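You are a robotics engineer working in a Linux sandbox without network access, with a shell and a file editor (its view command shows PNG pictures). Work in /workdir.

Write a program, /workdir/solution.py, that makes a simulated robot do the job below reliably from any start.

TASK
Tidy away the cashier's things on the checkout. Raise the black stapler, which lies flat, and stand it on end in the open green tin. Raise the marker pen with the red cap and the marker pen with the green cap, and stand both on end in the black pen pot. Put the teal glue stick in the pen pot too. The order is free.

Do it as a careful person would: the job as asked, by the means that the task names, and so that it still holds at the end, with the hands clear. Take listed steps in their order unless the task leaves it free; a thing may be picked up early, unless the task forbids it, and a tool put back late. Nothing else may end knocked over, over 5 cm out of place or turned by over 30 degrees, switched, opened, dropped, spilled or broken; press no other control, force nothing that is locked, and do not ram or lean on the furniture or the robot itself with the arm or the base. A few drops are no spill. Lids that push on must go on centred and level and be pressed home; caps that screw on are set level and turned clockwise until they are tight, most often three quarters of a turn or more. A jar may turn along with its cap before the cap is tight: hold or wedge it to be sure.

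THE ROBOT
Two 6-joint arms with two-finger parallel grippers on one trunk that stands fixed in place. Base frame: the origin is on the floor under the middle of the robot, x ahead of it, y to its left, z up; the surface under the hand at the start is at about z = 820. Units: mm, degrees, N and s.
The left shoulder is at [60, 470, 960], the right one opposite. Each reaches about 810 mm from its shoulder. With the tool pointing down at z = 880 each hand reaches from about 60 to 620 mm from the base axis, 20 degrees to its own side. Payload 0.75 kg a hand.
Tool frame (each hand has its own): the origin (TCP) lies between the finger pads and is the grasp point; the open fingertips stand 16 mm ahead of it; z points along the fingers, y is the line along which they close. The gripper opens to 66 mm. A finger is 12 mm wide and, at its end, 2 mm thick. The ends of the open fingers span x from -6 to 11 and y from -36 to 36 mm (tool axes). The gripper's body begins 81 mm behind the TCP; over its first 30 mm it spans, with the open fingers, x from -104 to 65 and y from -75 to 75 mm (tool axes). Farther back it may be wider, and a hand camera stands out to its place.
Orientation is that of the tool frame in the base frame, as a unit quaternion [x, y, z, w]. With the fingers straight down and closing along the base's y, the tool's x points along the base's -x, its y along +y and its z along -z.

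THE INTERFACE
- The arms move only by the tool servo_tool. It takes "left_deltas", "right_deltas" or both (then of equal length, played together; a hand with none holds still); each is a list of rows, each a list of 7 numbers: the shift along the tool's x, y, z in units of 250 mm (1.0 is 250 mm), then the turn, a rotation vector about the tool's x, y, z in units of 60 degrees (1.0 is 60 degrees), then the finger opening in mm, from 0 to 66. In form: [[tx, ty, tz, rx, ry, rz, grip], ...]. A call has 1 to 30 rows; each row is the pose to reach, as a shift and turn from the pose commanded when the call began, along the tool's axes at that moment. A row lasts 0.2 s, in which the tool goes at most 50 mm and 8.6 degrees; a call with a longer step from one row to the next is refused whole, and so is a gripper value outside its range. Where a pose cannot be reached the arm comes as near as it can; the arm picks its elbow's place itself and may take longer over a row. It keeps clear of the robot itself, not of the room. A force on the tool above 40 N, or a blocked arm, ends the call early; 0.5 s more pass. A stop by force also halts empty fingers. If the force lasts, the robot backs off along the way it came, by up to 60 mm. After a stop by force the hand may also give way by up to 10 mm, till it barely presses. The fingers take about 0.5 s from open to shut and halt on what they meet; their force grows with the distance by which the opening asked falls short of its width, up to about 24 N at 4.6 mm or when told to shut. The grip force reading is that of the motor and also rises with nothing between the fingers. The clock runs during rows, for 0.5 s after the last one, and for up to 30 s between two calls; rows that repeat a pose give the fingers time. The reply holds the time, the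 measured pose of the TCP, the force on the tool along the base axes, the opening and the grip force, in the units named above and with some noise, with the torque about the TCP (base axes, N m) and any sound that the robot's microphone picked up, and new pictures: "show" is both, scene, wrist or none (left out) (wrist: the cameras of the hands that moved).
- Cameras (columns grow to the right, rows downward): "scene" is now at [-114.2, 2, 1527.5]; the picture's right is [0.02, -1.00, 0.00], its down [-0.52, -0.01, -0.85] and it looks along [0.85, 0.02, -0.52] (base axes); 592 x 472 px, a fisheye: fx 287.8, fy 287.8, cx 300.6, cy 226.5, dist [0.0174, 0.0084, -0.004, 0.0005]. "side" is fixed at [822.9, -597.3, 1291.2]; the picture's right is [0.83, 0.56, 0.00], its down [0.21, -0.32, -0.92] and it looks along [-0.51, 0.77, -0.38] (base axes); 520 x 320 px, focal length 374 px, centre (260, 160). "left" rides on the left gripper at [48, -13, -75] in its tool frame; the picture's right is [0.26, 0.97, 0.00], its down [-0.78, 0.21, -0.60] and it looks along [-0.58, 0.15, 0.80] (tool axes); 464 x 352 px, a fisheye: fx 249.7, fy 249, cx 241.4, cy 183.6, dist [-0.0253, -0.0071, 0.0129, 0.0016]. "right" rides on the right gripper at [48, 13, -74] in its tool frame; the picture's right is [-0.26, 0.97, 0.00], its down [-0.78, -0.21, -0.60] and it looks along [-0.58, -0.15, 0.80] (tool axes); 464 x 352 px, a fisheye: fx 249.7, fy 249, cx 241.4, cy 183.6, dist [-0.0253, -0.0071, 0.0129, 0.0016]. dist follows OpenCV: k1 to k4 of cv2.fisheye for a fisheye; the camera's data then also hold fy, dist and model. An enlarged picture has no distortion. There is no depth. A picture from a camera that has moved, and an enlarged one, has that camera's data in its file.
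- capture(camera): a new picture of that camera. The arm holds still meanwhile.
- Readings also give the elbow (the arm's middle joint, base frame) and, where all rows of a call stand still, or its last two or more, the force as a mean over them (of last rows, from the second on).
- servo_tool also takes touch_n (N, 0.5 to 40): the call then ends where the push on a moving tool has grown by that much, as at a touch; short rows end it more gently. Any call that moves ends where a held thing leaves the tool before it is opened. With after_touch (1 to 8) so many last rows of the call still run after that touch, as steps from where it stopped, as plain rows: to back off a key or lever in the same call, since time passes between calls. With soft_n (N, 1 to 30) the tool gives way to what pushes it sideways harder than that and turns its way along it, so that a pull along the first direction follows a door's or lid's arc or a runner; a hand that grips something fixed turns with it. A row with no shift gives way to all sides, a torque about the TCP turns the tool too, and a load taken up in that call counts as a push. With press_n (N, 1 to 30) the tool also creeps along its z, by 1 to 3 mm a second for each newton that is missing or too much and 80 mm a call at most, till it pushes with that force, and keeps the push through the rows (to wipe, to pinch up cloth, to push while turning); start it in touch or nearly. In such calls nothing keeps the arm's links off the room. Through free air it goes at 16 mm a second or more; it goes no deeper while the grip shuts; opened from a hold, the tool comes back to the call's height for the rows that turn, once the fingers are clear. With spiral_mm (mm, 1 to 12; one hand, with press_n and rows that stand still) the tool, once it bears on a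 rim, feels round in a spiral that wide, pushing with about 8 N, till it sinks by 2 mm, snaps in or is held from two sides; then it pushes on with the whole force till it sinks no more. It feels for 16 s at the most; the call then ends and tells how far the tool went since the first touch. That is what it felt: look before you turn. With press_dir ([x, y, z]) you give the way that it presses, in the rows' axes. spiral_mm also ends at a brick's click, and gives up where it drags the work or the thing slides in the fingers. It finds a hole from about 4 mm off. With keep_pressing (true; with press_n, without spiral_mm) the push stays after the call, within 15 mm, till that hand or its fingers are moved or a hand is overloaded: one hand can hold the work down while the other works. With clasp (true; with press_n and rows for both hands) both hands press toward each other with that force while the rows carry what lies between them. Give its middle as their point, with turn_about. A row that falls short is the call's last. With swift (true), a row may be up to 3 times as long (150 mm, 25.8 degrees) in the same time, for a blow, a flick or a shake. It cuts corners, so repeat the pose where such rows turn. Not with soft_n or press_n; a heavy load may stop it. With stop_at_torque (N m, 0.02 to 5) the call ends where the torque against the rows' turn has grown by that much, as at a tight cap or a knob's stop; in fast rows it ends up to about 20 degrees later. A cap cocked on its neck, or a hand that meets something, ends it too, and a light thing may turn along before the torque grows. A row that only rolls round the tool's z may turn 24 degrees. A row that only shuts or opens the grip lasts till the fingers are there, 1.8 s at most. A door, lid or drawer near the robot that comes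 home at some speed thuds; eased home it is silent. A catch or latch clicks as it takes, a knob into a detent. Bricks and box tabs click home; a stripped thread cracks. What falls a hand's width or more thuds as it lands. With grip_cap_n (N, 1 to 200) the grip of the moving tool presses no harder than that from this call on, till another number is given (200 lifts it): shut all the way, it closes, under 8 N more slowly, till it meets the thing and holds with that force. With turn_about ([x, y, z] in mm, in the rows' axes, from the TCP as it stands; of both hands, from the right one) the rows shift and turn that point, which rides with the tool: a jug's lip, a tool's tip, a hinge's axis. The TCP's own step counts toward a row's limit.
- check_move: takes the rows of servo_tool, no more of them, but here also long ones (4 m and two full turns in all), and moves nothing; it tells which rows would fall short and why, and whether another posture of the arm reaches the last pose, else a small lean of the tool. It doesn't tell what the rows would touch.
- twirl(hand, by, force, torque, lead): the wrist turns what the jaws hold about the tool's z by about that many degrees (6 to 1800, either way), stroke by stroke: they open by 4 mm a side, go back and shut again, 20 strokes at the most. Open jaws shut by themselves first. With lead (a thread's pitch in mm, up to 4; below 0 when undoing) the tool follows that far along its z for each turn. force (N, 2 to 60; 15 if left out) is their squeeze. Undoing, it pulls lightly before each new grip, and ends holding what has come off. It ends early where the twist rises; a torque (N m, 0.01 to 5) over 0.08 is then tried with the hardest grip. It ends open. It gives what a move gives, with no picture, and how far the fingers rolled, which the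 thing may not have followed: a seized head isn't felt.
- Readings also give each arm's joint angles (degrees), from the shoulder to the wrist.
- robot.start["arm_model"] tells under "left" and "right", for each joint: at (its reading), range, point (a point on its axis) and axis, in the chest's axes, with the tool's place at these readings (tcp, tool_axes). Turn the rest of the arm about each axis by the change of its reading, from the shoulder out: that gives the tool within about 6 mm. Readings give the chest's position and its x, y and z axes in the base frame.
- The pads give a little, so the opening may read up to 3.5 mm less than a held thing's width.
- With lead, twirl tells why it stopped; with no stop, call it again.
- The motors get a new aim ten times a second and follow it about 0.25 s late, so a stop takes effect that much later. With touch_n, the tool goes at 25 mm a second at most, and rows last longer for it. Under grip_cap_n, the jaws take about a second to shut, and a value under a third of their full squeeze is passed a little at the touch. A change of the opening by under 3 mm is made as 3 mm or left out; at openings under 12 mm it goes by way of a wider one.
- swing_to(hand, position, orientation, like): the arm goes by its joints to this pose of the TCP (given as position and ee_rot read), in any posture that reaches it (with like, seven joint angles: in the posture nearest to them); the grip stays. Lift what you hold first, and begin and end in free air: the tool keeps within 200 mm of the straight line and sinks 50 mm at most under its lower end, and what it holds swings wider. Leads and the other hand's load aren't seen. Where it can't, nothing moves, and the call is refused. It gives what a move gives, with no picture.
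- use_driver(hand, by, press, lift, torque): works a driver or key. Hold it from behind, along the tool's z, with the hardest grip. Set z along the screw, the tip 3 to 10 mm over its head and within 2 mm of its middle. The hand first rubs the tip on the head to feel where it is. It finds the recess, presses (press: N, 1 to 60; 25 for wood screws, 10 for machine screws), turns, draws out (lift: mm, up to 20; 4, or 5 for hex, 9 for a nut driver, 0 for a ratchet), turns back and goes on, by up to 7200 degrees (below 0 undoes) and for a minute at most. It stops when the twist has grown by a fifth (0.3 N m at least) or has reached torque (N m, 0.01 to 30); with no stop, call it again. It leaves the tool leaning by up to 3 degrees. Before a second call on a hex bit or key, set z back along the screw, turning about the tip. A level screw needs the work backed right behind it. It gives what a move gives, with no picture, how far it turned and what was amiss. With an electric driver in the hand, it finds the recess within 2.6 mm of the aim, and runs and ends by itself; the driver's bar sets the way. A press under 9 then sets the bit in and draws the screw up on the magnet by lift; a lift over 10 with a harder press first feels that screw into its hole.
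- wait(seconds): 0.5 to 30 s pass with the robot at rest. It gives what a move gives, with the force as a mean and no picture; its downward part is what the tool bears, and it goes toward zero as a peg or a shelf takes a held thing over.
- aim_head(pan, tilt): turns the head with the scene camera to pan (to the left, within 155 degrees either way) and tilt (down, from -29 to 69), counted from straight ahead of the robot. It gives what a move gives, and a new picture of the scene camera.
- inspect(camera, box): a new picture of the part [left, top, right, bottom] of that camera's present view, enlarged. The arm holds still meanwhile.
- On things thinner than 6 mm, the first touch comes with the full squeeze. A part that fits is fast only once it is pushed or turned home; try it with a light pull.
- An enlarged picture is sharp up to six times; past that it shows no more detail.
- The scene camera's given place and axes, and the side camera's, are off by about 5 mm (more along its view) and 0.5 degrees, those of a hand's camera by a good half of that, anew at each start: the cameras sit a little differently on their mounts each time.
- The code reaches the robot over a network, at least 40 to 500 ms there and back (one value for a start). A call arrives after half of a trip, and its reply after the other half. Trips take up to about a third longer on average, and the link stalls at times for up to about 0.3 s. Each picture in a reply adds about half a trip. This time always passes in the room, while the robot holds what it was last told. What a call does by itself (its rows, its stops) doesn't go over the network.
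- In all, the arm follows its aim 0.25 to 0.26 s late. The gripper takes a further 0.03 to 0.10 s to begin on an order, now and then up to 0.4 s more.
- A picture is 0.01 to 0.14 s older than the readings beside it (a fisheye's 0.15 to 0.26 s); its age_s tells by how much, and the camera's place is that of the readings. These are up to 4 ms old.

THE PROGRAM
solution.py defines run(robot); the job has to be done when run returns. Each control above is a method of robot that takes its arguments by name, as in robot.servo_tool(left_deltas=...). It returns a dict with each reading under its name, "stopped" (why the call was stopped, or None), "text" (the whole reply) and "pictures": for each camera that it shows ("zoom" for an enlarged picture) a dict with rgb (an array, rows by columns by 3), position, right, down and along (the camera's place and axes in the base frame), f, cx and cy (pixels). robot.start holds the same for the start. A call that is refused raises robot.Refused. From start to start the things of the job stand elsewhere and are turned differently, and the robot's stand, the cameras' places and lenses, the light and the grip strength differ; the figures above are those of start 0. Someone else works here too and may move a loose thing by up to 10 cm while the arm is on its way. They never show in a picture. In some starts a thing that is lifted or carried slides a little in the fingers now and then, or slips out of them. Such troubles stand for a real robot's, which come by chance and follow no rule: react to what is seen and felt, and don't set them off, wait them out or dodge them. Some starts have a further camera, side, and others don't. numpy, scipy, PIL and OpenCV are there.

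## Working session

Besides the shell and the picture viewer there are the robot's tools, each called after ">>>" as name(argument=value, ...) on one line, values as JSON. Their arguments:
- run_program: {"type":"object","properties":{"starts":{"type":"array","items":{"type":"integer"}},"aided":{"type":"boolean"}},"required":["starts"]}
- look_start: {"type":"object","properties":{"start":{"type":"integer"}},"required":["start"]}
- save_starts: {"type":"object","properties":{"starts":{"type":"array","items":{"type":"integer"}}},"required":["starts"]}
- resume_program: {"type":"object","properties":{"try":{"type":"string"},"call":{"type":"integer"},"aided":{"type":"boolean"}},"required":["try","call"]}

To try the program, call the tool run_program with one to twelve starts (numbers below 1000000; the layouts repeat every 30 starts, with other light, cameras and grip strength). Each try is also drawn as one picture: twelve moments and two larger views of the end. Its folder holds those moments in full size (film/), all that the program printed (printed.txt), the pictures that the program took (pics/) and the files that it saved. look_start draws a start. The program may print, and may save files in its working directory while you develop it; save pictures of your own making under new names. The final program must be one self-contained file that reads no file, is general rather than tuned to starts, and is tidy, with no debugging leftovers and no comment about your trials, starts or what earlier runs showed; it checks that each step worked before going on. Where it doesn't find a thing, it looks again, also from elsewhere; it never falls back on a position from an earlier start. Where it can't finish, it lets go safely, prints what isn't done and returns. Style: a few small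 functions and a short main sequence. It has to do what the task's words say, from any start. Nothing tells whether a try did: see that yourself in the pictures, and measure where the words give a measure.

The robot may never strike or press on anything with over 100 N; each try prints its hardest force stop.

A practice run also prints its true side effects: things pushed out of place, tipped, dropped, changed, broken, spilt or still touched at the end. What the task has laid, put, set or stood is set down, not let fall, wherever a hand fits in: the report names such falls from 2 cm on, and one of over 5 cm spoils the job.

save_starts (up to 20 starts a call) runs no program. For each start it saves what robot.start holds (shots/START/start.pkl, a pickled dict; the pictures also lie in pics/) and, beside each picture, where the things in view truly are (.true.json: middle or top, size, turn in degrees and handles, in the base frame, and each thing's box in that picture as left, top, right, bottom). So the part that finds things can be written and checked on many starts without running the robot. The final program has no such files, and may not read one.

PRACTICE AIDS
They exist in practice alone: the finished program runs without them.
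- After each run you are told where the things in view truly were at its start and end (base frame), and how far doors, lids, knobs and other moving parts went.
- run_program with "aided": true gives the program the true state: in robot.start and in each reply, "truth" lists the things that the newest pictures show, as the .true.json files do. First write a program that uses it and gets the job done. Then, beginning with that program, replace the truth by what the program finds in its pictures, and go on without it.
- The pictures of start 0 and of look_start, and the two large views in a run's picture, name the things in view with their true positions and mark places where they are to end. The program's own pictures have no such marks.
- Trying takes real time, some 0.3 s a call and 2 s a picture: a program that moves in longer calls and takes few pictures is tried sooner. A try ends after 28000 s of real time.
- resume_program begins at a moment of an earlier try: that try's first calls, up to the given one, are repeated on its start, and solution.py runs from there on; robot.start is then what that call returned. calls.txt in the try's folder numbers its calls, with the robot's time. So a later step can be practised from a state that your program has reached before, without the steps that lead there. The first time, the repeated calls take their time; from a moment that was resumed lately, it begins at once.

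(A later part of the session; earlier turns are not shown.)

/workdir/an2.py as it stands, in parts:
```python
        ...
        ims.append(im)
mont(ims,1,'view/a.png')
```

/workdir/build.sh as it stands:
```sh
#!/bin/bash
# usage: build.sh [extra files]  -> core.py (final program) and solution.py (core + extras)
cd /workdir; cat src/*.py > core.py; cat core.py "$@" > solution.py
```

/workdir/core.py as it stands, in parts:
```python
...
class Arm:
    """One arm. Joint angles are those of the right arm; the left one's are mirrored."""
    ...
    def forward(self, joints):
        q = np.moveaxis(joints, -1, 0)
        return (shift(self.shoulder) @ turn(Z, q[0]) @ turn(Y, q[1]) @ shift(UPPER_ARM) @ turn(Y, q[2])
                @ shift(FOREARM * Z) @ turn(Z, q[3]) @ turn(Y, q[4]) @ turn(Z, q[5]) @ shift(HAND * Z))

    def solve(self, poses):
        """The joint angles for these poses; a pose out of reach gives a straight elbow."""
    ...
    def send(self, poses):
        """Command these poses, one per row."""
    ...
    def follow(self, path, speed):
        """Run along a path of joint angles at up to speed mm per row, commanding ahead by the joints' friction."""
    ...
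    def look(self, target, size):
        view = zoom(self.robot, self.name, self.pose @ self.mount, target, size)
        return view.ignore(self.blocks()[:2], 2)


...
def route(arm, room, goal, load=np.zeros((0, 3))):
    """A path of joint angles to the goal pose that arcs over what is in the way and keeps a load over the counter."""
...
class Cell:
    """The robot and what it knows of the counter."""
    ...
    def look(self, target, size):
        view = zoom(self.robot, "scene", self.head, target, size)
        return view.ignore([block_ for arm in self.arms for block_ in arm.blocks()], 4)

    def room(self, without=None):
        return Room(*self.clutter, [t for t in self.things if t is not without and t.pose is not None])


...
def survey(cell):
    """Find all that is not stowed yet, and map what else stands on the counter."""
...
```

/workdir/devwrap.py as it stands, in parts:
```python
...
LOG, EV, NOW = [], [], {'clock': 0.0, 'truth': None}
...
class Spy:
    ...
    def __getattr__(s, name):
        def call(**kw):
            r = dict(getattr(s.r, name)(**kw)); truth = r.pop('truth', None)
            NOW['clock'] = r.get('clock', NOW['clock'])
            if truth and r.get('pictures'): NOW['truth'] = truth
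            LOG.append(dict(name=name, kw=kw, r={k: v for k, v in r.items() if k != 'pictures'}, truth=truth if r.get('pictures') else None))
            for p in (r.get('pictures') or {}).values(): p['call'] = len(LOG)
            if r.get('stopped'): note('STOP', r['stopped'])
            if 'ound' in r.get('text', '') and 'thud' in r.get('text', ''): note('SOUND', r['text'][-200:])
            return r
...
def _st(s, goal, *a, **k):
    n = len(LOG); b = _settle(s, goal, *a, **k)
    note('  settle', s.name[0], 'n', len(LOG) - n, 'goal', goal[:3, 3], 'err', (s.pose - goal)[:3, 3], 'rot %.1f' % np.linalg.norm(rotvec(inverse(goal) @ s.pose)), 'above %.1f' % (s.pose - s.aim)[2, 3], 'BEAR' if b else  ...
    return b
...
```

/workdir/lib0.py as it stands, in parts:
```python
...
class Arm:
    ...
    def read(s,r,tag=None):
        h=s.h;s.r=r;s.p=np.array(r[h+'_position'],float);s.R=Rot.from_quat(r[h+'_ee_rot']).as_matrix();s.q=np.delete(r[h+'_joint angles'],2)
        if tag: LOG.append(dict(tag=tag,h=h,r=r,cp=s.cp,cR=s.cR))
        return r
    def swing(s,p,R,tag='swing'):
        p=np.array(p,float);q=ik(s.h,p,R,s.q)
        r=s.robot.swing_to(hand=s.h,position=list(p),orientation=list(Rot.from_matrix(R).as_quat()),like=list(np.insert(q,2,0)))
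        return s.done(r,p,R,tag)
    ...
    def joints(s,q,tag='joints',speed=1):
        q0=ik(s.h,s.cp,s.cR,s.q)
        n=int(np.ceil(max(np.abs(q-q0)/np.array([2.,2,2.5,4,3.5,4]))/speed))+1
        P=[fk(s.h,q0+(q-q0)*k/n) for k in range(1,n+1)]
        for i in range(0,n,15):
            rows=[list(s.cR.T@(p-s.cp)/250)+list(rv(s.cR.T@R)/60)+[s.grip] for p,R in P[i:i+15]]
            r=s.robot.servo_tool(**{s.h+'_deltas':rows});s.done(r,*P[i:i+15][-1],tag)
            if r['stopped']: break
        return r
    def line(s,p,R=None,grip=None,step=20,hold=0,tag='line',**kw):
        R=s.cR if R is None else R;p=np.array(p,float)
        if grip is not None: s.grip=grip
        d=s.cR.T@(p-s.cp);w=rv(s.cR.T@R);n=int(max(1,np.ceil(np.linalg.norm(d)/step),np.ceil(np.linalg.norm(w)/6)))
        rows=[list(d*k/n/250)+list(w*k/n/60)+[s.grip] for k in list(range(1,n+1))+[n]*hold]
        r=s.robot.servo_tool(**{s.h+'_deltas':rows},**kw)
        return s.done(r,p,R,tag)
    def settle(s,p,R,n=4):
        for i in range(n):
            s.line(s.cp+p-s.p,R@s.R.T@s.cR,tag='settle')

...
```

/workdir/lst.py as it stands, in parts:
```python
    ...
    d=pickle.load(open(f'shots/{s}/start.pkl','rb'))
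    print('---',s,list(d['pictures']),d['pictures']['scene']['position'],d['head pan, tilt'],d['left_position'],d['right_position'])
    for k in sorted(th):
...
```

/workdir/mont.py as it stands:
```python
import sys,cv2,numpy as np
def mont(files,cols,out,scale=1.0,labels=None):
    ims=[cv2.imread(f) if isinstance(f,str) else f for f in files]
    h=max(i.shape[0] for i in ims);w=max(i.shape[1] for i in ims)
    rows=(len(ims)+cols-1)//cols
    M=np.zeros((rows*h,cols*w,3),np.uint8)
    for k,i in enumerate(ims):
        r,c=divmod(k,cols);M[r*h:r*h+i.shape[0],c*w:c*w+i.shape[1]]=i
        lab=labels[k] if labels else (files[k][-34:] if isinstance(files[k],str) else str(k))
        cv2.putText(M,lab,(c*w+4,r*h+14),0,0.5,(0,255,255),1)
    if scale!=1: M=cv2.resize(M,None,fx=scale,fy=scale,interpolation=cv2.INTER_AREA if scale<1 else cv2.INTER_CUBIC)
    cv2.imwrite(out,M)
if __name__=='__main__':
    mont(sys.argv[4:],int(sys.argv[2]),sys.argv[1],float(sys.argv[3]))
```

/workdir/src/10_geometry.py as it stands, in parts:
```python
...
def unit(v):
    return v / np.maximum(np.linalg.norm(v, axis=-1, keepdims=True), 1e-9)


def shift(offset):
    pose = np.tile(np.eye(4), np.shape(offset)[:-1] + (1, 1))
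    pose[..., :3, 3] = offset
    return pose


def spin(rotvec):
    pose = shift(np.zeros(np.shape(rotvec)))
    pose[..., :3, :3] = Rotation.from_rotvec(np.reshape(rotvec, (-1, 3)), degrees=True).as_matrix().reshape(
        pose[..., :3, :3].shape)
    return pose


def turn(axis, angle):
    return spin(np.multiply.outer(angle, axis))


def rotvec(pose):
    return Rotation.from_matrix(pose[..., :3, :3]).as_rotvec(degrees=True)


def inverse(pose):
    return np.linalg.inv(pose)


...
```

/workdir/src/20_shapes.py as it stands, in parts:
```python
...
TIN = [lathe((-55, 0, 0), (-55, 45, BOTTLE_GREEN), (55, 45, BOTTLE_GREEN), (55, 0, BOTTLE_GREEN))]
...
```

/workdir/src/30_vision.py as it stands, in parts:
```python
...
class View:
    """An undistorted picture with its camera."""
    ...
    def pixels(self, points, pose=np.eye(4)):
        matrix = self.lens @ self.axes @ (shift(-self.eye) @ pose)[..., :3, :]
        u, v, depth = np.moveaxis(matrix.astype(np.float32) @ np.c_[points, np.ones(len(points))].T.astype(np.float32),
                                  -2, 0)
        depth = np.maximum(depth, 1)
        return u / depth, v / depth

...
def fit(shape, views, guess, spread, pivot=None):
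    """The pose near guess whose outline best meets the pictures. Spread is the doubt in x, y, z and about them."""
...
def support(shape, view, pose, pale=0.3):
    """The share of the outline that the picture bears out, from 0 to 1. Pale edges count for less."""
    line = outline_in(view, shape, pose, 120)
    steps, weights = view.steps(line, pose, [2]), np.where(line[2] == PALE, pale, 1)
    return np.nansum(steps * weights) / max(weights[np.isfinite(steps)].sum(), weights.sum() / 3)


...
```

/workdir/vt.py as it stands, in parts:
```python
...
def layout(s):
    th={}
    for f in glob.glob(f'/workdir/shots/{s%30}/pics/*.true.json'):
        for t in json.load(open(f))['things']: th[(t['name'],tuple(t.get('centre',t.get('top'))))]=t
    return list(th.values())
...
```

View /workdir/runs/013_start5/film.png

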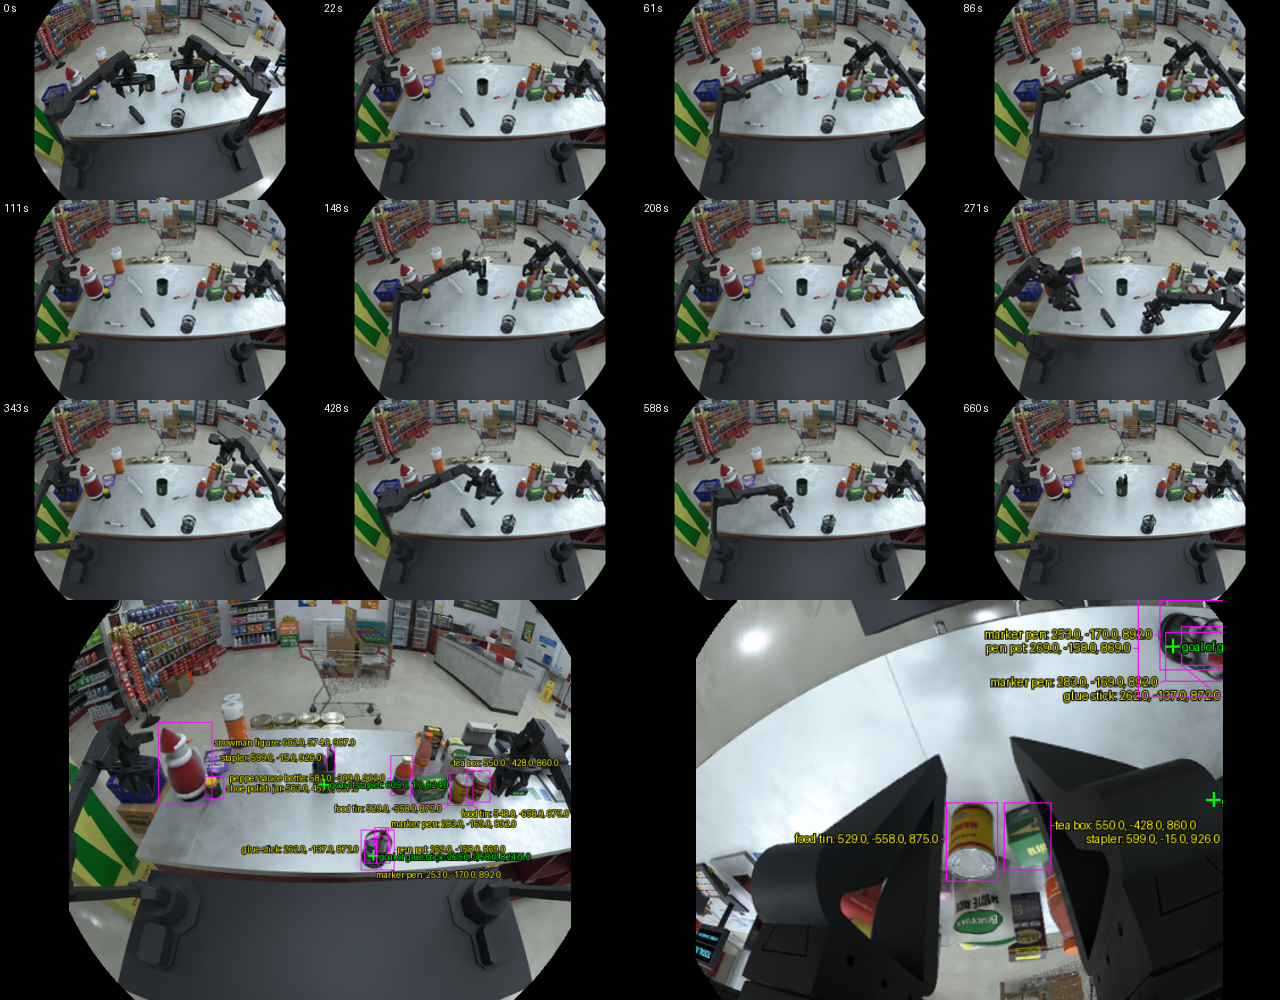

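```bash
cd /workdir && cat > an4.py <<'E'
from vt import *
import sys
class R: pass
rob=R();rob.start=pickle.load(open('shots/0/start.pkl','rb'))
ARMS={n:Arm(rob,n) for n in('left','right')}
def replay(path):
    LOG,EV=pickle.load(open(path,'rb'))[:2];out=[];aim={};prev={};pc={}
    for i,e in enumerate(LOG):
        if e['name']=='swing_to':
            h=e['kw']['hand'];a=shift(e['kw']['position']);a[:3,:3]=Rotation.from_quat(e['kw']['orientation']).as_matrix();aim[h]=a;n=0;g=None
        elif e['name']=='servo_tool':
            h='left' if 'left_deltas' in e['kw'] else 'right';rows=e['kw'][h+'_deltas'];row=np.array(rows[-1]);n=len(rows);g=row[6]
            aim[h]=aim[h]@shift(row[:3]*250)@spin(row[3:6]*60)
        else: continue
        A=ARMS[h];A.read({**e['r'],'stopped':None})
        c=A.solve(aim[h]);qs=A.solve(A.pose)
        out.append(dict(i=i+1,h=h,n=n,q=A.joints.copy(),qs=qs,c=c,dq=qs-prev.get(h,qs),dc=c-pc.get(h,c),F=np.array(e['r'][h+'_wrist_force']),M=np.array(e['r'][h+'_moment']),stop=e['r']['stopped'],w=A.width,g=g,pose=A.pose,aim=aim[h],t=e['r']['clock']))
        prev[h]=qs;pc[h]=c
        if e['r']['stopped']: aim[h]=A.pose;pc[h]=qs
    return out
def levers(q):
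    q=np.radians(q);el=300*np.sin(q[...,1])+59.5*np.cos(q[...,1]);fo=300*np.sin(q[...,1]+q[...,2])
    ha=200*(np.sin(q[...,1]+q[...,2])*np.cos(q[...,4])+np.cos(q[...,1]+q[...,2])*np.sin(q[...,4])*np.cos(q[...,3]))
    return el,fo,ha
def scatter(x,y,col,xr,yr,title,size=(420,330)):
    im=np.full((size[1],size[0],3),255,np.uint8)
    P=lambda a,b:(int((a-xr[0])/(xr[1]-xr[0])*size[0]),int((yr[1]-b)/(yr[1]-yr[0])*size[1]))
    for v in np.linspace(*yr,9): cv2.line(im,P(xr[0],v),P(xr[1],v),(220,220,220));cv2.putText(im,'%.2g'%v,P(xr[0],v),0,.35,(0,0,0))
    for v in np.linspace(*xr,7): cv2.line(im,P(v,yr[0]),P(v,yr[1]),(220,220,220));cv2.putText(im,'%.3g'%v,(P(v,0)[0],size[1]-3),0,.35,(0,0,0))
    for a,b,c in zip(x,y,col): cv2.circle(im,P(a,b),2,c,-1)
    cv2.putText(im,title,(40,14),0,.45,(0,0,0));return im
if __name__=='__main__':
    D=[d for p in sorted(glob.glob(f'runs/{sys.argv[1]}_*/log.pkl')) for d in replay(p) if not d['stop']]
    q=np.array([d['qs'] for d in D]);e=np.array([d['c']-d['qs'] for d in D]);dq=np.array([d['dq'] for d in D])
    print('q-qs',np.array([d['q']-d['qs'] for d in D]).mean(0).round(2).tolist(),np.array([d['q']-d['qs'] for d in D]).std(0).round(2).tolist(),len(D))
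    st=np.array([d['g']==0 and d['w']>26 for d in D])
    el,fo,ha=levers(q);r=np.radians(q)
    L=[el+fo+.4*ha,el+.72*fo+.25*ha,fo+.4*ha,-200*np.sin(r[:,1]+r[:,2])*np.sin(r[:,4])*np.sin(r[:,3]),200*(np.sin(r[:,1]+r[:,2])*np.cos(r[:,4])*np.cos(r[:,3])+np.cos(r[:,1]+r[:,2])*np.sin(r[:,4])),q[:,5]]
    ims=[]
    for j in range(6):
        col=[((0,140,255) if s else (0,0,255)) if m>.12 else ((200,200,0) if s else (255,0,0)) if m<-.12 else (170,170,170) for m,s in zip(dq[:,j],st)]
        ims.append(scatter(L[j],e[:,j],col,(L[j].min(),L[j].max()),(-3,1) if j in(1,2) else (-2,2),'q%d'%(j+1)))
    mont(ims,3,'view/a.png',1,['']*6)
E
python an4.py 013
```

```text
q-qs [0.0, -0.0, 0.01, 0.01, -0.01, 0.0] [0.04, 0.05, 0.07, 0.11, 0.08, 0.12] 920
```

View /workdir/view/a.png

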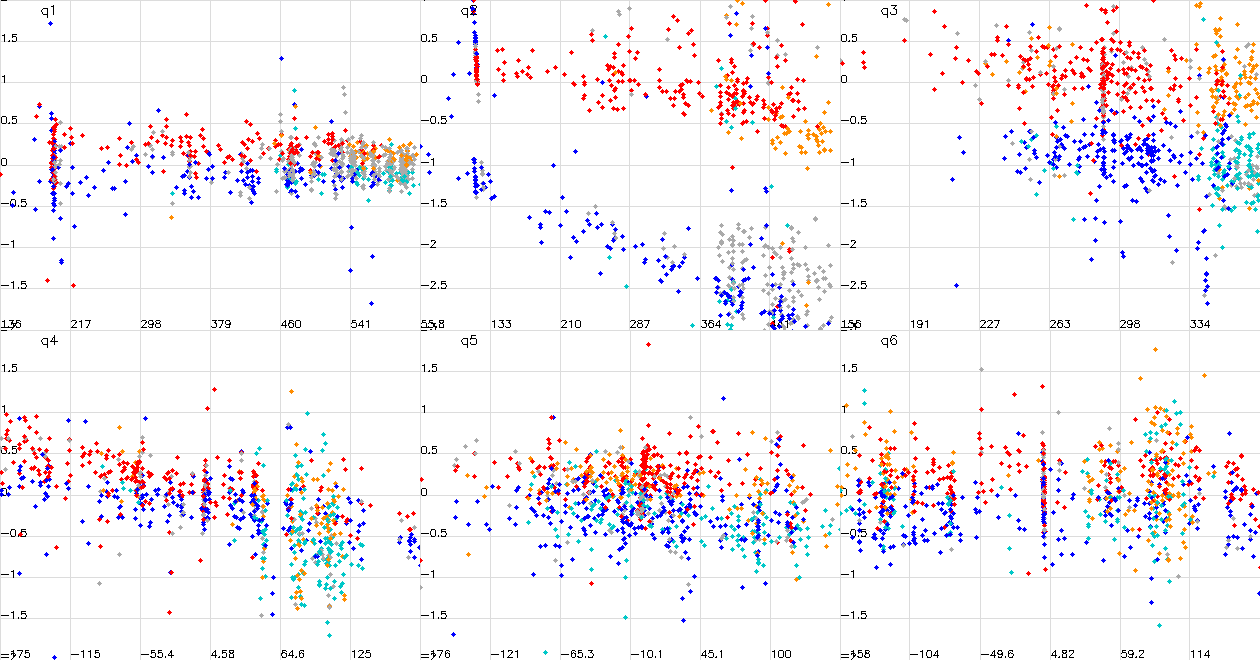

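```bash
cd /workdir && cat > an5.py <<'E'
from an4 import *
np.set_printoptions(formatter={'float':lambda v:'%5.2f'%v})
D=replay(sys.argv[1]+'/log.pkl')
for d in D:
    if int(sys.argv[2])<=d['i']<=int(sys.argv[3]): print(d['i'],d['h'][0],'%2d'%d['n'],'dc',d['dc'].clip(-9,9),'dq',d['dq'].clip(-9,9),'e',d['c']-d['qs'],'Fz %.0f'%d['F'][2],'STOP' if d['stop'] else '')
E
python an5.py runs/013_start3 36 57; python an5.py runs/013_start3 153 166;python an5.py runs/013_start3 241 247; python - <<'E'
import pickle
LOG,EV=pickle.load(open(f'/workdir/runs/013_start3/log.pkl','rb'))
print(LOG[46]['r']['text'][-300:]); print([ (e['r']['clock']) for e in LOG[45:56]])
import collections
print(collections.Counter(l for e in LOG for l in e['r']['text'].split('\n') if not l.startswith(('clock','left_','right_','chest','head'))).most_common(12))
E
```

```text
37 l  7 dc [-4.99  1.72 -9.00  9.00  9.00 -9.00] dq [-4.84  1.85 -9.00  9.00  9.00 -9.00] e [-0.04 -0.87 -0.69 -0.35  0.03  0.36] Fz -11 
38 l  2 dc [ 0.40 -1.70  1.20 -0.60 -0.80  1.00] dq [ 0.12  0.07  0.19 -0.31 -0.18  0.99] e [ 0.24 -2.63  0.32 -0.65 -0.59  0.37] Fz 6 
39 l  1 dc [-0.00 -1.00  0.00 -0.15 -0.09 -1.00] dq [ 0.02 -0.14  0.62 -0.12 -0.46 -0.89] e [ 0.21 -3.49 -0.30 -0.68 -0.22  0.26] Fz -8 
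40 l  2 dc [-0.00 -0.90 -1.20 -0.15  0.89  1.00] dq [ 0.03 -1.03 -0.39 -0.10  0.52  0.82] e [ 0.18 -3.36 -1.11 -0.73  0.15  0.44] Fz -11 
43 l  3 dc [ 0.52 -0.22  6.87 -4.00 -5.12  3.87] dq [ 0.45 -0.03  5.15 -3.59 -4.29  3.74] e [ 0.24 -3.54  0.62 -1.13 -0.69  0.57] Fz 2 
46 l  1 dc [ 0.16  0.13 -0.08 -0.91  1.39  1.77] dq [ 0.30 -0.08  0.64 -1.36  1.00  1.97] e [ 0.10 -3.33 -0.11 -0.69 -0.30  0.37] Fz -6 
47 l  1 dc [-0.14  0.13 -1.45  1.34 -0.80 -1.00] dq [ 0.05  0.01 -0.56  0.36 -0.66 -0.23] e [-0.09 -3.21 -1.00  0.29 -0.45 -0.40] Fz -10 
48 l  1 dc [-0.27  0.13  0.02 -0.11 -0.03  0.12] dq [-0.19  0.01 -0.55  0.57  0.07 -0.33] e [-0.16 -3.09 -0.43 -0.39 -0.55  0.05] Fz -10 
49 l  1 dc [ 0.06  0.13  1.18 -0.61 -0.03  0.88] dq [-0.05 -0.02  0.16 -0.21 -0.13  0.48] e [-0.05 -2.95  0.59 -0.79 -0.44  0.45] Fz 2 
50 l  1 dc [ 0.06  0.13  0.32 -0.21  0.17 -0.18] dq [ 0.03  0.02  0.27 -0.20  0.19 -0.24] e [-0.02 -2.83  0.64 -0.81 -0.46  0.50] Fz -0 
51 l  8 dc [ 0.06  3.47  4.95 -3.06 -4.09  4.90] dq [-0.04  1.25  5.46 -3.09 -4.13  5.10] e [ 0.08 -0.62  0.12 -0.77 -0.42  0.30] Fz 4 
52 l  4 dc [ 0.06 -1.70 -1.53  0.04  0.01 -1.00] dq [ 0.05 -0.02 -0.06 -0.20 -0.27 -0.50] e [ 0.09 -2.30 -1.36 -0.53 -0.14 -0.20] Fz -10 
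53 l  2 dc [ 0.06 -0.69 -0.35  1.01  0.80  1.00] dq [ 0.10 -0.02 -0.54  0.84  0.67  0.70] e [ 0.06 -2.97 -1.17 -0.36 -0.01  0.10] Fz -11 
54 l  2 dc [-0.04 -0.69  1.55 -0.60 -0.80 -1.00] dq [ 0.04 -0.21  0.21 -0.13 -0.26 -0.98] e [-0.02 -3.45  0.17 -0.83 -0.55  0.08] Fz -1 
55 l  1 dc [-0.04 -0.49 -0.05 -0.46 -0.09  1.00] dq [-0.04 -0.59  0.21 -0.20 -0.33  0.31] e [-0.03 -3.36 -0.09 -1.08 -0.31  0.77] Fz -2 
56 l 17 dc [-0.86  9.00  7.15 -9.00 -8.85  9.00] dq [-0.47  3.97  6.12 -9.00 -8.60  9.00] e [-0.42  2.03  0.94  0.74 -0.56  0.75] Fz 22 
57 l 14 dc [ 1.05 -7.88 -9.00  9.00  9.00 -9.00] dq [ 0.49 -2.40 -9.00  9.00  9.00 -9.00] e [ 0.14 -3.45 -0.97 -0.24  0.13  0.01] Fz -12 
153 r  2 dc [-0.29  2.35 -1.96  2.40  4.24 -6.46] dq [-0.34  2.47 -1.88  2.78  3.83 -6.46] e [-0.08 -0.11 -1.32  0.30  0.49  0.20] Fz -5 
154 r  2 dc [ 0.13 -1.70  0.14 -0.84  0.04  1.00] dq [ 0.02 -0.00 -0.42 -0.65  0.32  0.97] e [ 0.03 -1.81 -0.76  0.11  0.21  0.24] Fz -6 
155 r  1 dc [ 0.13 -0.28  1.46  0.60 -0.84 -1.00] dq [ 0.01  0.07  0.54  0.03 -0.37 -0.30] e [ 0.14 -2.16  0.16  0.68 -0.26 -0.46] Fz 2 
156 r  1 dc [ 0.13 -0.28 -0.06  0.30  0.80  0.05] dq [ 0.01  0.05  0.21  0.43  0.42 -0.22] e [ 0.26 -2.50 -0.11  0.55  0.13 -0.19] Fz -2 
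157 r  1 dc [ 0.03 -0.28 -1.14 -0.10 -0.80  0.95] dq [ 0.03 -0.51  0.07  0.20 -1.02  0.32] e [ 0.25 -2.27 -1.31  0.24  0.34  0.44] Fz -6 
158 r  3 dc [ 0.03  2.55 -0.16 -0.80  0.80 -0.05] dq [ 0.04  0.42 -0.61 -0.71  0.80  0.24] e [ 0.23 -0.13 -0.86  0.16  0.35  0.15] Fz -4 
161 r  3 dc [ 0.86 -2.85  7.99  0.91 -8.13 -2.28] dq [ 0.95 -0.28  7.19  0.65 -7.43 -2.05] e [ 0.15 -2.71 -0.06  0.42 -0.36 -0.08] Fz 1 
162 r  2 dc [-0.08 -1.23 -1.20  0.21 -0.09  1.00] dq [ 0.13 -1.47 -0.22  0.29 -0.50  0.71] e [-0.06 -2.47 -1.04  0.35  0.06  0.21] Fz -7 
163 r  3 dc [-0.32  2.93 -0.13 -0.81  0.89 -1.00] dq [-0.07  0.72 -0.37 -0.57  0.69 -0.67] e [-0.31 -0.26 -0.80  0.10  0.26 -0.12] Fz -2 
164 r  1 dc [-0.08 -1.70  1.33  0.60 -0.80  1.00] dq [-0.09 -0.00  0.75  0.35 -0.69  0.44] e [-0.30 -1.96 -0.22  0.35  0.15  0.44] Fz 2 
165 r  1 dc [ 0.02 -0.43 -1.20  0.01  0.80  0.03] dq [-0.08  0.06 -0.13  0.17  0.38  0.23] e [-0.20 -2.46 -1.29  0.20  0.57  0.25] Fz -8 
166 r  1 dc [ 0.02 -0.43 -0.33 -0.19  0.21 -1.03] dq [-0.03 -0.32 -0.79 -0.31  0.43 -0.46] e [-0.15 -2.58 -0.83  0.32  0.35 -0.32] Fz -8 
241 l 13 dc [ 9.00  9.00  9.00 -9.00 -9.00  9.00] dq [ 9.00  9.00  9.00 -9.00 -9.00  9.00] e [ 0.37  0.16  0.04 -0.42 -0.09  0.31] Fz 7 
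243 l  6 dc [-8.18  6.89  8.38 -6.32 -9.00  5.70] dq [-7.78  6.65  8.32 -6.36 -9.00  5.56] e [-0.03  0.40  0.10 -0.39  0.05  0.44] Fz 8 
245 l  5 dc [-7.49  9.00  3.10 -9.00 -9.00  6.89] dq [-6.35  8.28  2.96 -9.00 -9.00  6.59] e [-1.18  1.30  0.24 -1.20 -0.85  0.74] Fz 33 
246 l  1 dc [-0.98  1.22  0.02 -0.84 -0.45  0.12] dq [-0.03 -0.16  0.13 -0.09 -0.10 -0.47] e [-2.13  2.68  0.14 -1.95 -1.19  1.33] Fz 9 STOP
247 l 18 dc [-9.00 -9.00 -9.00  9.00  9.00 -9.00] dq [-9.00 -9.00 -9.00  9.00  9.00 -9.00] e [-0.53  1.24 -1.20  0.46  0.36 -0.84] Fz -12 
sp_force: 0.0
right_joint angles: [46.3, -3.1, 0.0, 71.0, 0.1, 84.7, -0.1]
right_elbow: [90.2, -438.9, 1262.8]
left joints allow a turn about the tool's z of: [290.0, -50.0]
chest position: [0.1, -0.1, 959.8]
chest axes: [[1.0, 0.0, 0.0], [0.0, 1.0, 0.0], [0.0, 0.0, 1.0]]
head pan, tilt: [0.0, 44.9]
[69.0, 70.2, 71.4, 72.5, 73.5, 75.9, 77.5, 78.8, 80.1, 81.2, 85.4]
[('stops so far: 2, the hardest at 55 N', 101), ("left joints allow a turn about the tool's z of: [290.0, -50.0]", 27), ("left joints allow a turn about the tool's z of: [120.0, -220.0]", 24), ("left joints allow a turn about the tool's z of: [300.0, -50.0]", 22), ("left joints allow a turn about the tool's z of: [110.0, -230.0]", 22), ("right joints allow a turn about the tool's z of: [80.0, -270.0]", 15), ("left joints allow a turn about the tool's z of: [170.0, -170.0]", 14), ('stops so far: 3, the hardest at 55 N', 13), ('1.19 times; it has an f, cx and cy of its own', 12), ("left joints allow a turn about the tool's z of: [140.0, -210.0]", 11), ('5.24 times; it has an f, cx and cy of its own', 10), ('3.85 times; it has an f, cx and cy of its own', 9)]
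```

```bash
cd /workdir && python - <<'E'
p='devwrap.py';s=open(p).read()
s=s.replace("""            if truth and r.get('pictures'): NOW['truth'] = truth
""","""            if truth: NOW['truth'] = truth
""")
s=s.replace("truth=truth if r.get('pictures') else None))","truth=truth,\n                            pics={c: {**p, 'rgb': cv2.imencode('.jpg', p['rgb'], [cv2.IMWRITE_JPEG_QUALITY, 94, cv2.IMWRITE_JPEG_SAMPLING_FACTOR, cv2.IMWRITE_JPEG_SAMPLING_FACTOR_444])[1]} for c, p in (r.get('pictures') or {}).items()}))")
open(p,'w').write(s)
E
cat > exp2.py <<'E'
def _run(robot):
    cell = Cell(robot); survey(cell); room = cell.room(); tin = cell.things[0]
    arm = cell.arms[0]
    d = tin.pose[:3, 3] - arm.shoulder; az = np.degrees(np.arctan2(d[1], d[0]))
    R = turn(Z, az) @ turn(Y, 180 - 40) @ turn(Z, 150)
    pose = shift(tin.pose[:3, 3] + 220 * Z - R[:3, :3] @ arm.mount[:3, 3]) @ R
    arm.follow(route(arm, room, pose), 45); arm.settle(pose, within=4); arm.look(tin.pose[:3, 3], 200)
    arm.settle(shift(-35 * unit(d * [1, 1, 0])) @ pose, within=4); arm.look(tin.pose[:3, 3], 200)
    for q in ([az * -1, 25, 60, 60, 40, 30], [45, 5, 95, 0, 70, 0], [45, -15, 125, -30, 60, 40]):
        q = np.array(q, float); arm.follow(route(arm, room, arm.forward(q)), 45)
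        for sign in (1, -1, 1, -1):
            c = q + sign * np.array([1, 2.2, 1.3, 1.3, 1.3, 1.3]) - [0, 1.5, .5, 0, 0, 0]
            arm.send(arm.forward(np.linspace(arm.solve(arm.aim), c, 4)[1:]))
            for _ in range(3): arm.send(arm.aim[None])
E
./build.sh devwrap.py exp2.py; python -c "
from an4 import *
A=ARMS['left']
for q in ([40, 25, 60, 60, 40, 30], [45, 5, 95, 0, 70, 0], [45, -15, 125, -30, 60, 40]): print(A.forward(np.array(q,float))[:3,3],A.forward(np.array(q,float)*A.mirror)[:3,3])
print(A.joints, A.solve(A.pose))"
```

```text
[ 477.   965.1 1182.3] [ 477.   -25.1 1182.3]
[ 353.8  763.8 1004.8] [ 353.8  176.2 1004.8]
[336.4 624.  987.6] [336.4 316.  987.6]
[-59.6   9.7  69.2  -0.  101.9 -59.5] [-59.6   9.7  69.2  -0.  101.9 -59.5]
```

```bash
cd /workdir && sed -i 's/\[az \* -1, 25/[az, 28/; s/\[45, 5, 95/[-45, 2, 92/; s/\[45, -15, 125/[-45, -15, 122/' exp2.py && ./build.sh devwrap.py exp2.py
```

```text
(no output)
```

>>> run_program(starts=[0,3], aided=true)

```text
start 0: the program crashed; ended at 30 s after 21 calls; force stops 0; side effects: none; picture: runs/014_start0/film.png
truly, at the start (base frame, mm): stapler middle [484.0, 264.0, 836.0], turned 57.0 degrees; marker pen middle [370.0, 255.0, 829.0], turned -82.0 degrees; pot of pens top [436.0, -7.0, 824.0], turned 14.0 degrees; marker pen middle [591.0, -138.0, 829.0], turned -95.0 degrees; glue stick middle [432.0, -165.0, 868.0], turned -113.0 degrees; pen pot middle [436.0, -7.0, 869.0], turned 14.0 degrees; stapler arm middle [485.0, 265.0, 861.0], turned to -0.0 degrees (shut 0.0, open 9.0); coffee tin middle [590.0, 9.0, 875.0], turned -69.0 degrees
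truly, at the end (base frame, mm): stapler middle [484.0, 264.0, 836.0], turned 57.0 degrees; marker pen middle [370.0, 255.0, 829.0], turned -82.0 degrees; pot of pens top [436.0, -7.0, 824.0], turned 14.0 degrees; marker pen middle [591.0, -138.0, 829.0], turned -95.0 degrees; glue stick middle [432.0, -165.0, 868.0], turned -113.0 degrees; coffee tin middle [590.0, 9.0, 875.0], turned -69.0 degrees; pen pot middle [436.0, -7.0, 869.0], turned 14.0 degrees; pepper sauce bottle middle [637.0, -298.0, 902.0], turned -89.0 degrees; stapler arm middle [485.0, 265.0, 861.0], turned to -0.0 degrees (shut 0.0, open 9.0); produce bag roll middle [710.0, 255.0, 856.0], turned 39.0 degrees; food tin middle [592.0, -549.0, 875.0], turned -69.0 degrees; tea box middle [609.0, -418.0, 860.0], turned -77.0 degrees; soda bottle middle [739.0, -405.0, 928.0], turned -89.0 degrees; checkout second drawer middle [565.0, -324.0, 687.0], slid to 0.0 (shut 0.0, open 640.0)
truly, parts that move: stapler arm turns from 0 (shut) to 9 (open) degrees: -0 at the start, -0 to -0 on the way, -0 at the end; checkout second drawer slides from 0 (shut) to 640 (open) mm: 0 at the start, 0 to 0 on the way, 0 at the end
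Traceback (most recent call last):
  File "solution.py", line 987, in run
    try: _run(Spy(robot))
         ~~~~^^^^^^^^^^^^
  File "solution.py", line 997, in _run
    arm.follow(route(arm, room, pose), 45); arm.settle(pose, within=4); arm.look(tin.pose[:3, 3], 200)
                                            ~~~~~~~~~~^^^^^^^^^^^^^^^^
  File "solution.py", line 974, in _st
    n = len(LOG); b = _settle(s, goal, *a, **k)
                      ~~~~~~~^^^^^^^^^^^^^^^^^^
  File "solution.py", line 482, in settle
    self.slide(goal, speed)
    ~~~~~~~~~~^^^^^^^^^^^^^
  File "solution.py", line 476, in slide
    raise Setback(f"the {self.name} hand cannot reach")
<run_path>.Setback: the left hand cannot reach

start 3: the program ran to its end; ended at 108 s after 78 calls; force stops 0; side effects: none; picture: runs/014_start3/film.png
truly, at the start (base frame, mm): stapler middle [465.0, 331.0, 836.0], turned 85.0 degrees; marker pen middle [315.0, 381.0, 829.0], turned -47.0 degrees; pot of pens top [381.0, -36.0, 824.0], turned 96.0 degrees; marker pen middle [525.0, -56.0, 829.0], turned -139.0 degrees; glue stick middle [580.0, -187.0, 868.0], turned -107.0 degrees; pen pot middle [381.0, -36.0, 869.0], turned 96.0 degrees; stapler arm middle [465.0, 332.0, 861.0], turned to -0.0 degrees (shut 0.0, open 9.0); coffee tin middle [567.0, 71.0, 875.0], turned 77.0 degrees; shoe polish jar middle [572.0, 516.0, 857.0], turned 3.0 degrees; produce bag roll middle [697.0, 309.0, 856.0], turned 41.0 degrees
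truly, at the end (base frame, mm): stapler middle [465.0, 331.0, 836.0], turned 85.0 degrees; marker pen middle [315.0, 381.0, 829.0], turned -47.0 degrees; pot of pens top [381.0, -36.0, 824.0], turned 96.0 degrees; marker pen middle [525.0, -56.0, 829.0], turned -139.0 degrees; glue stick middle [580.0, -187.0, 868.0], turned -107.0 degrees; pen pot middle [381.0, -36.0, 869.0], turned 96.0 degrees; stapler arm middle [465.0, 332.0, 861.0], turned to -0.0 degrees (shut 0.0, open 9.0); coffee tin middle [567.0, 71.0, 875.0], turned 77.0 degrees; food tin middle [609.0, -499.0, 875.0], turned -67.0 degrees
truly, parts that move: stapler arm turns from 0 (shut) to 9 (open) degrees: -0 at the start, -0 to -0 on the way, -0 at the end; checkout second drawer slides from 0 (shut) to 640 (open) mm: 0 at the start, 0 to 0 on the way, 0 at the end
```

```bash
cd /workdir; ls runs/014_start3/pics | tail -5; python mont.py view/a.png 2 1 $(ls runs/014_start3/pics/*zoom.png | tail -2); python - <<'E'
from an4 import *
np.set_printoptions(formatter={'float':lambda v:'%5.2f'%v})
D=replay('runs/014_start3/log.pkl')
for k,d in enumerate(D):
    if d['n']==3 and k+3<len(D) and all(x['n']==1 for x in D[k+1:k+4]):
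        el,fo,ha=levers(d['qs']);print('L %3d'%(el+.72*fo+.25*ha),*[x['c']-x['qs'] for x in (D[k],D[k+1],D[k+3])],'Fz',D[k]['F'][2],D[k+3]['F'][2],'dt %.1f'%(D[k+1]['t']-d['t']))
E
```

```text
021_zoom.png
029_zoom.json
029_zoom.png
033_zoom.json
033_zoom.png
L 452 [ 0.14 -0.54 -0.77  0.04  0.37  0.24] [ 0.13 -0.53 -0.81  0.01  0.39  0.27] [ 0.13 -0.53 -0.81  0.01  0.39  0.27] Fz 6.0 4.3 dt 1.0
L 445 [ 0.10 -3.03 -0.39  0.24 -0.85 -0.38] [ 0.11 -3.00 -0.42  0.20 -0.75 -0.18] [ 0.11 -3.00 -0.42  0.20 -0.75 -0.18] Fz -7.3 -3.8 dt 1.0
L 450 [ 0.17 -0.20  0.08  0.51  0.13 -0.11] [ 0.15 -0.21  0.13  0.69  0.06 -0.39] [ 0.15 -0.21  0.13  0.69  0.06 -0.39] Fz 5.7 5.3 dt 1.0
L 443 [-0.25 -2.40 -1.42  0.27 -0.23 -0.36] [-0.21 -2.41 -1.37  0.29 -0.29 -0.39] [-0.21 -2.41 -1.37  0.29 -0.29 -0.39] Fz -7.7 -7.8 dt 1.0
L 300 [ 0.27  0.00  0.07 -0.00 -0.07  0.25] [ 0.24 -0.01  0.02 -0.11 -0.06  0.24] [ 0.24 -0.01  0.02 -0.11 -0.06  0.24] Fz 5.5 6.3 dt 1.0
L 294 [-0.19 -2.23 -0.73 -0.11 -0.25 -0.22] [-0.07 -2.18 -0.72 -0.21 -0.21 -0.07] [-0.07 -2.18 -0.72 -0.21 -0.21 -0.07] Fz -7.8 -7.2 dt 1.0
L 298 [ 0.12  0.26 -0.32  0.17  0.37  0.03] [ 0.13  0.11 -0.28 -0.02  0.28  0.12] [ 0.13  0.11 -0.28 -0.02  0.28  0.12] Fz 5.5 3.0 dt 1.0
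L 293 [-0.14 -2.00 -0.71 -0.20 -0.65 -0.14] [-0.17 -1.98 -0.68  0.04 -0.61 -0.22] [-0.17 -1.98 -0.68  0.04 -0.61 -0.22] Fz -6.8 -7.0 dt 1.0
L 199 [ 0.05  0.00  0.37 -0.11 -0.17  0.20] [ 0.04  0.00  0.33 -0.09 -0.14  0.17] [ 0.04  0.00  0.33 -0.09 -0.14  0.17] Fz 5.1 5.2 dt 1.1
L 194 [-0.50 -1.62 -0.88 -0.12 -0.44 -0.34] [-0.51 -1.62 -0.87  0.02 -0.43 -0.31] [-0.51 -1.62 -0.87  0.02 -0.43 -0.31] Fz -8.9 -8.5 dt 1.0
L 197 [ 0.10  0.49  0.15 -0.16 -0.16  0.34] [ 0.03  0.44 -0.00 -0.10 -0.01  0.15] [ 0.03  0.44 -0.00 -0.10 -0.01  0.15] Fz 4.6 4.5 dt 1.1
L 192 [-0.39 -1.24 -1.29 -0.14 -0.46 -0.22] [-0.34 -1.21 -1.25 -0.17 -0.39 -0.16] [-0.34 -1.21 -1.25 -0.17 -0.39 -0.16] Fz -8.0 -9.0 dt 1.0
```

View /workdir/view/a.png

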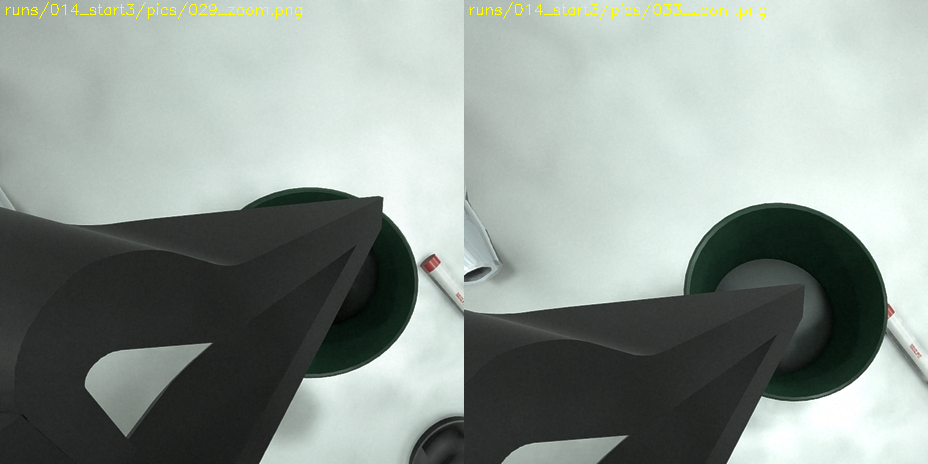

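```bash
cd /workdir && cat >> vt.py <<'E'

def load(run,s):
    LOG,EV=pickle.load(open(f'/workdir/runs/{run}_start{s}/log.pkl','rb'));return LOG,EV
def pic(LOG,call):
    p=list(LOG[call-1]['pics'].values())[0];return {**p,'rgb':cv2.imdecode(p['rgb'],1)}
def evview(LOG,d,raw=False):
    v=View(pic(LOG,d['call']))
    if not raw:
        v.eye,v.axes=d['eye'],d['axes'];v.maps[np.unpackbits(d['nan'])[:v.maps[...,0].size].reshape(v.maps.shape[:2])>0]=np.nan
    return v
E
python - <<'E'
from vt import *
LOG,EV=load('014',3);v=View(pic(LOG,33))
g=shift([567,71,875])@turn(Y,-90)
p=fit(TIN,[v],g,[6,6,6,2.5,2.5,2.5],v.eye);print(p[:3,3],rotvec(p@inverse(g)),support(TIN,v,p),v.eye)
im=cv2.resize((255*(v.rgb[:,:,::-1]/255.)**.5).astype(np.uint8),None,fx=3,fy=3,interpolation=cv2.INTER_CUBIC)
a=np.radians(np.arange(0,360,6))
for x,r,c in((55,45,(0,255,255)),(55,42.5,(255,255,0)),(-51,42.5,(0,0,255)),(-24,42.5,(255,0,255))):
    u,w=v.pixels(np.c_[a*0+x,r*np.cos(a),r*np.sin(a)],p)
    for i,j in zip(u,w): cv2.circle(im,(int(3*i+1),int(3*j+1)),2,c,-1)
cv2.imwrite('view/a.png',im[560:1260,620:1320])
print([t for t in layout(3) if t['name'] in('pot of pens','pen pot','grounds tin','coffee tin','stapler arm')])
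E
```

```text
Traceback (most recent call last):
  File "<stdin>", line 2, in <module>
  File "/workdir/vt.py", line 38, in pic
    p=list(LOG[call-1]['pics'].values())[0];return {**p,'rgb':cv2.imdecode(p['rgb'],1)}
      ~~~~~~~~~~~~~~~~~~~~~~~~~~~~~~~~~~^^^
IndexError: list index out of range
```

View /workdir/view/a.png

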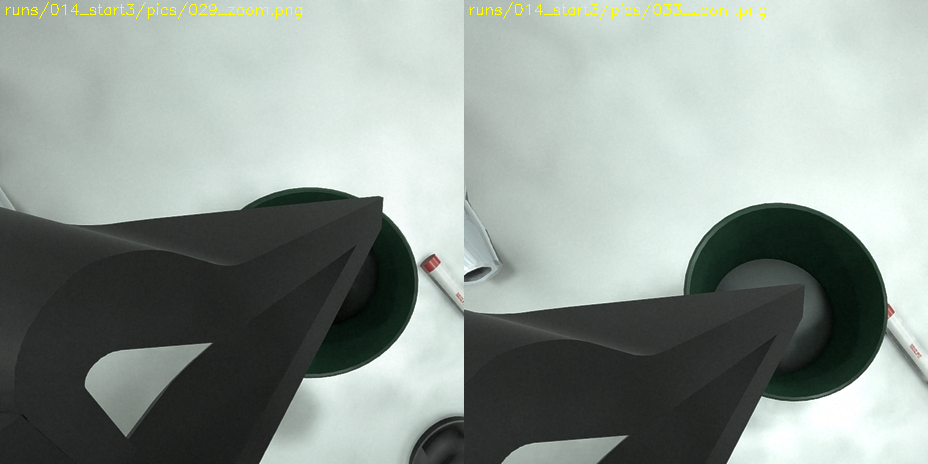

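```bash
cd /workdir && python - <<'E'
from vt import *
LOG,EV=load('014',3);c=[i+1 for i,e in enumerate(LOG) if e['pics']][-1];v=View(pic(LOG,c))
g=shift([567,71,875])@turn(Y,-90)
p=fit(TIN,[v],g,[6,6,6,2.5,2.5,2.5],v.eye);print(p[:3,3],rotvec(p@inverse(g)),support(TIN,v,p),v.eye)
im=cv2.resize((255*(v.rgb[:,:,::-1]/255.)**.5).astype(np.uint8),None,fx=3,fy=3,interpolation=cv2.INTER_CUBIC)
a=np.radians(np.arange(0,360,6))
for x,r,c in((55,45,(0,255,255)),(55,42.5,(255,255,0)),(-51,42.5,(0,0,255)),(-24,42.5,(255,0,255))):
    u,w=v.pixels(np.c_[a*0+x,r*np.cos(a),r*np.sin(a)],p)
    for i,j in zip(u,w): cv2.circle(im,(int(3*i+1),int(3*j+1)),2,c,-1)
cv2.imwrite('view/a.png',im[560:1260,620:1320])
print([t for t in layout(3) if t['name'] in('pot of pens','pen pot','grounds tin','coffee tin','stapler arm')])
LOG,EV=load('013',5)
for e in LOG[::-1]:
    if e['truth'] and any(t['name']=='stapler arm' for t in e['truth']): print([t for t in e['truth'] if t['name'] in('stapler arm','stapler','coffee tin')]);break
E
```

```text
[563.8  70.3 877.2] [ 0.5  0.8 -2.8] 0.7991998406747977 [ 548.2   93.5 1092.3]
[{'name': 'pot of pens', 'top': [381.0, -36.0, 824.0], 'size': [55.0, 55.0], 'yaw': 96.0}, {'name': 'pen pot', 'centre': [381.0, -36.0, 869.0], 'size': [80.0, 80.0, 98.0], 'yaw': 96.0, 'tilt': 0, 'foot_top_z': [820.0, 918.0], 'box': [3, 25, 99, 116]}, {'name': 'stapler arm', 'centre': [465.0, 332.0, 861.0], 'handles': [[462.0, 291.0, 876.0]], 'moves': 'turns', 'axis': [1.0, -0.08, 0.0], 'pivot': [470.0, 390.0, 844.0], 'now': -0.0, 'shut_open': [0.0, 9.0], 'box': [231, 144, 318, 185]}, {'name': 'coffee tin', 'centre': [567.0, 71.0, 875.0], 'size': [90.0, 90.0, 110.0], 'yaw': 77.0, 'tilt': 0, 'foot_top_z': [820.0, 930.0]}]
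[{'name': 'stapler', 'centre': [604.0, -4.0, 1021.0], 'size': [150.0, 38.0, 32.0], 'yaw': 162.0, 'tilt': 88, 'foot_top_z': [945.0, 1097.0]}, {'name': 'stapler arm', 'centre': [591.0, 17.0, 1020.0], 'handles': [[585.0, 29.0, 1062.0]], 'moves': 'turns', 'axis': [0.86, 0.51, -0.03], 'pivot': [598.0, 3.0, 962.0], 'now': -0.0, 'shut_open': [0.0, 9.0]}, {'name': 'coffee tin', 'centre': [615.0, 0.0, 875.0], 'size': [90.0, 90.0, 110.0], 'yaw': -157.0, 'tilt': 0, 'foot_top_z': [820.0, 930.0]}]
```

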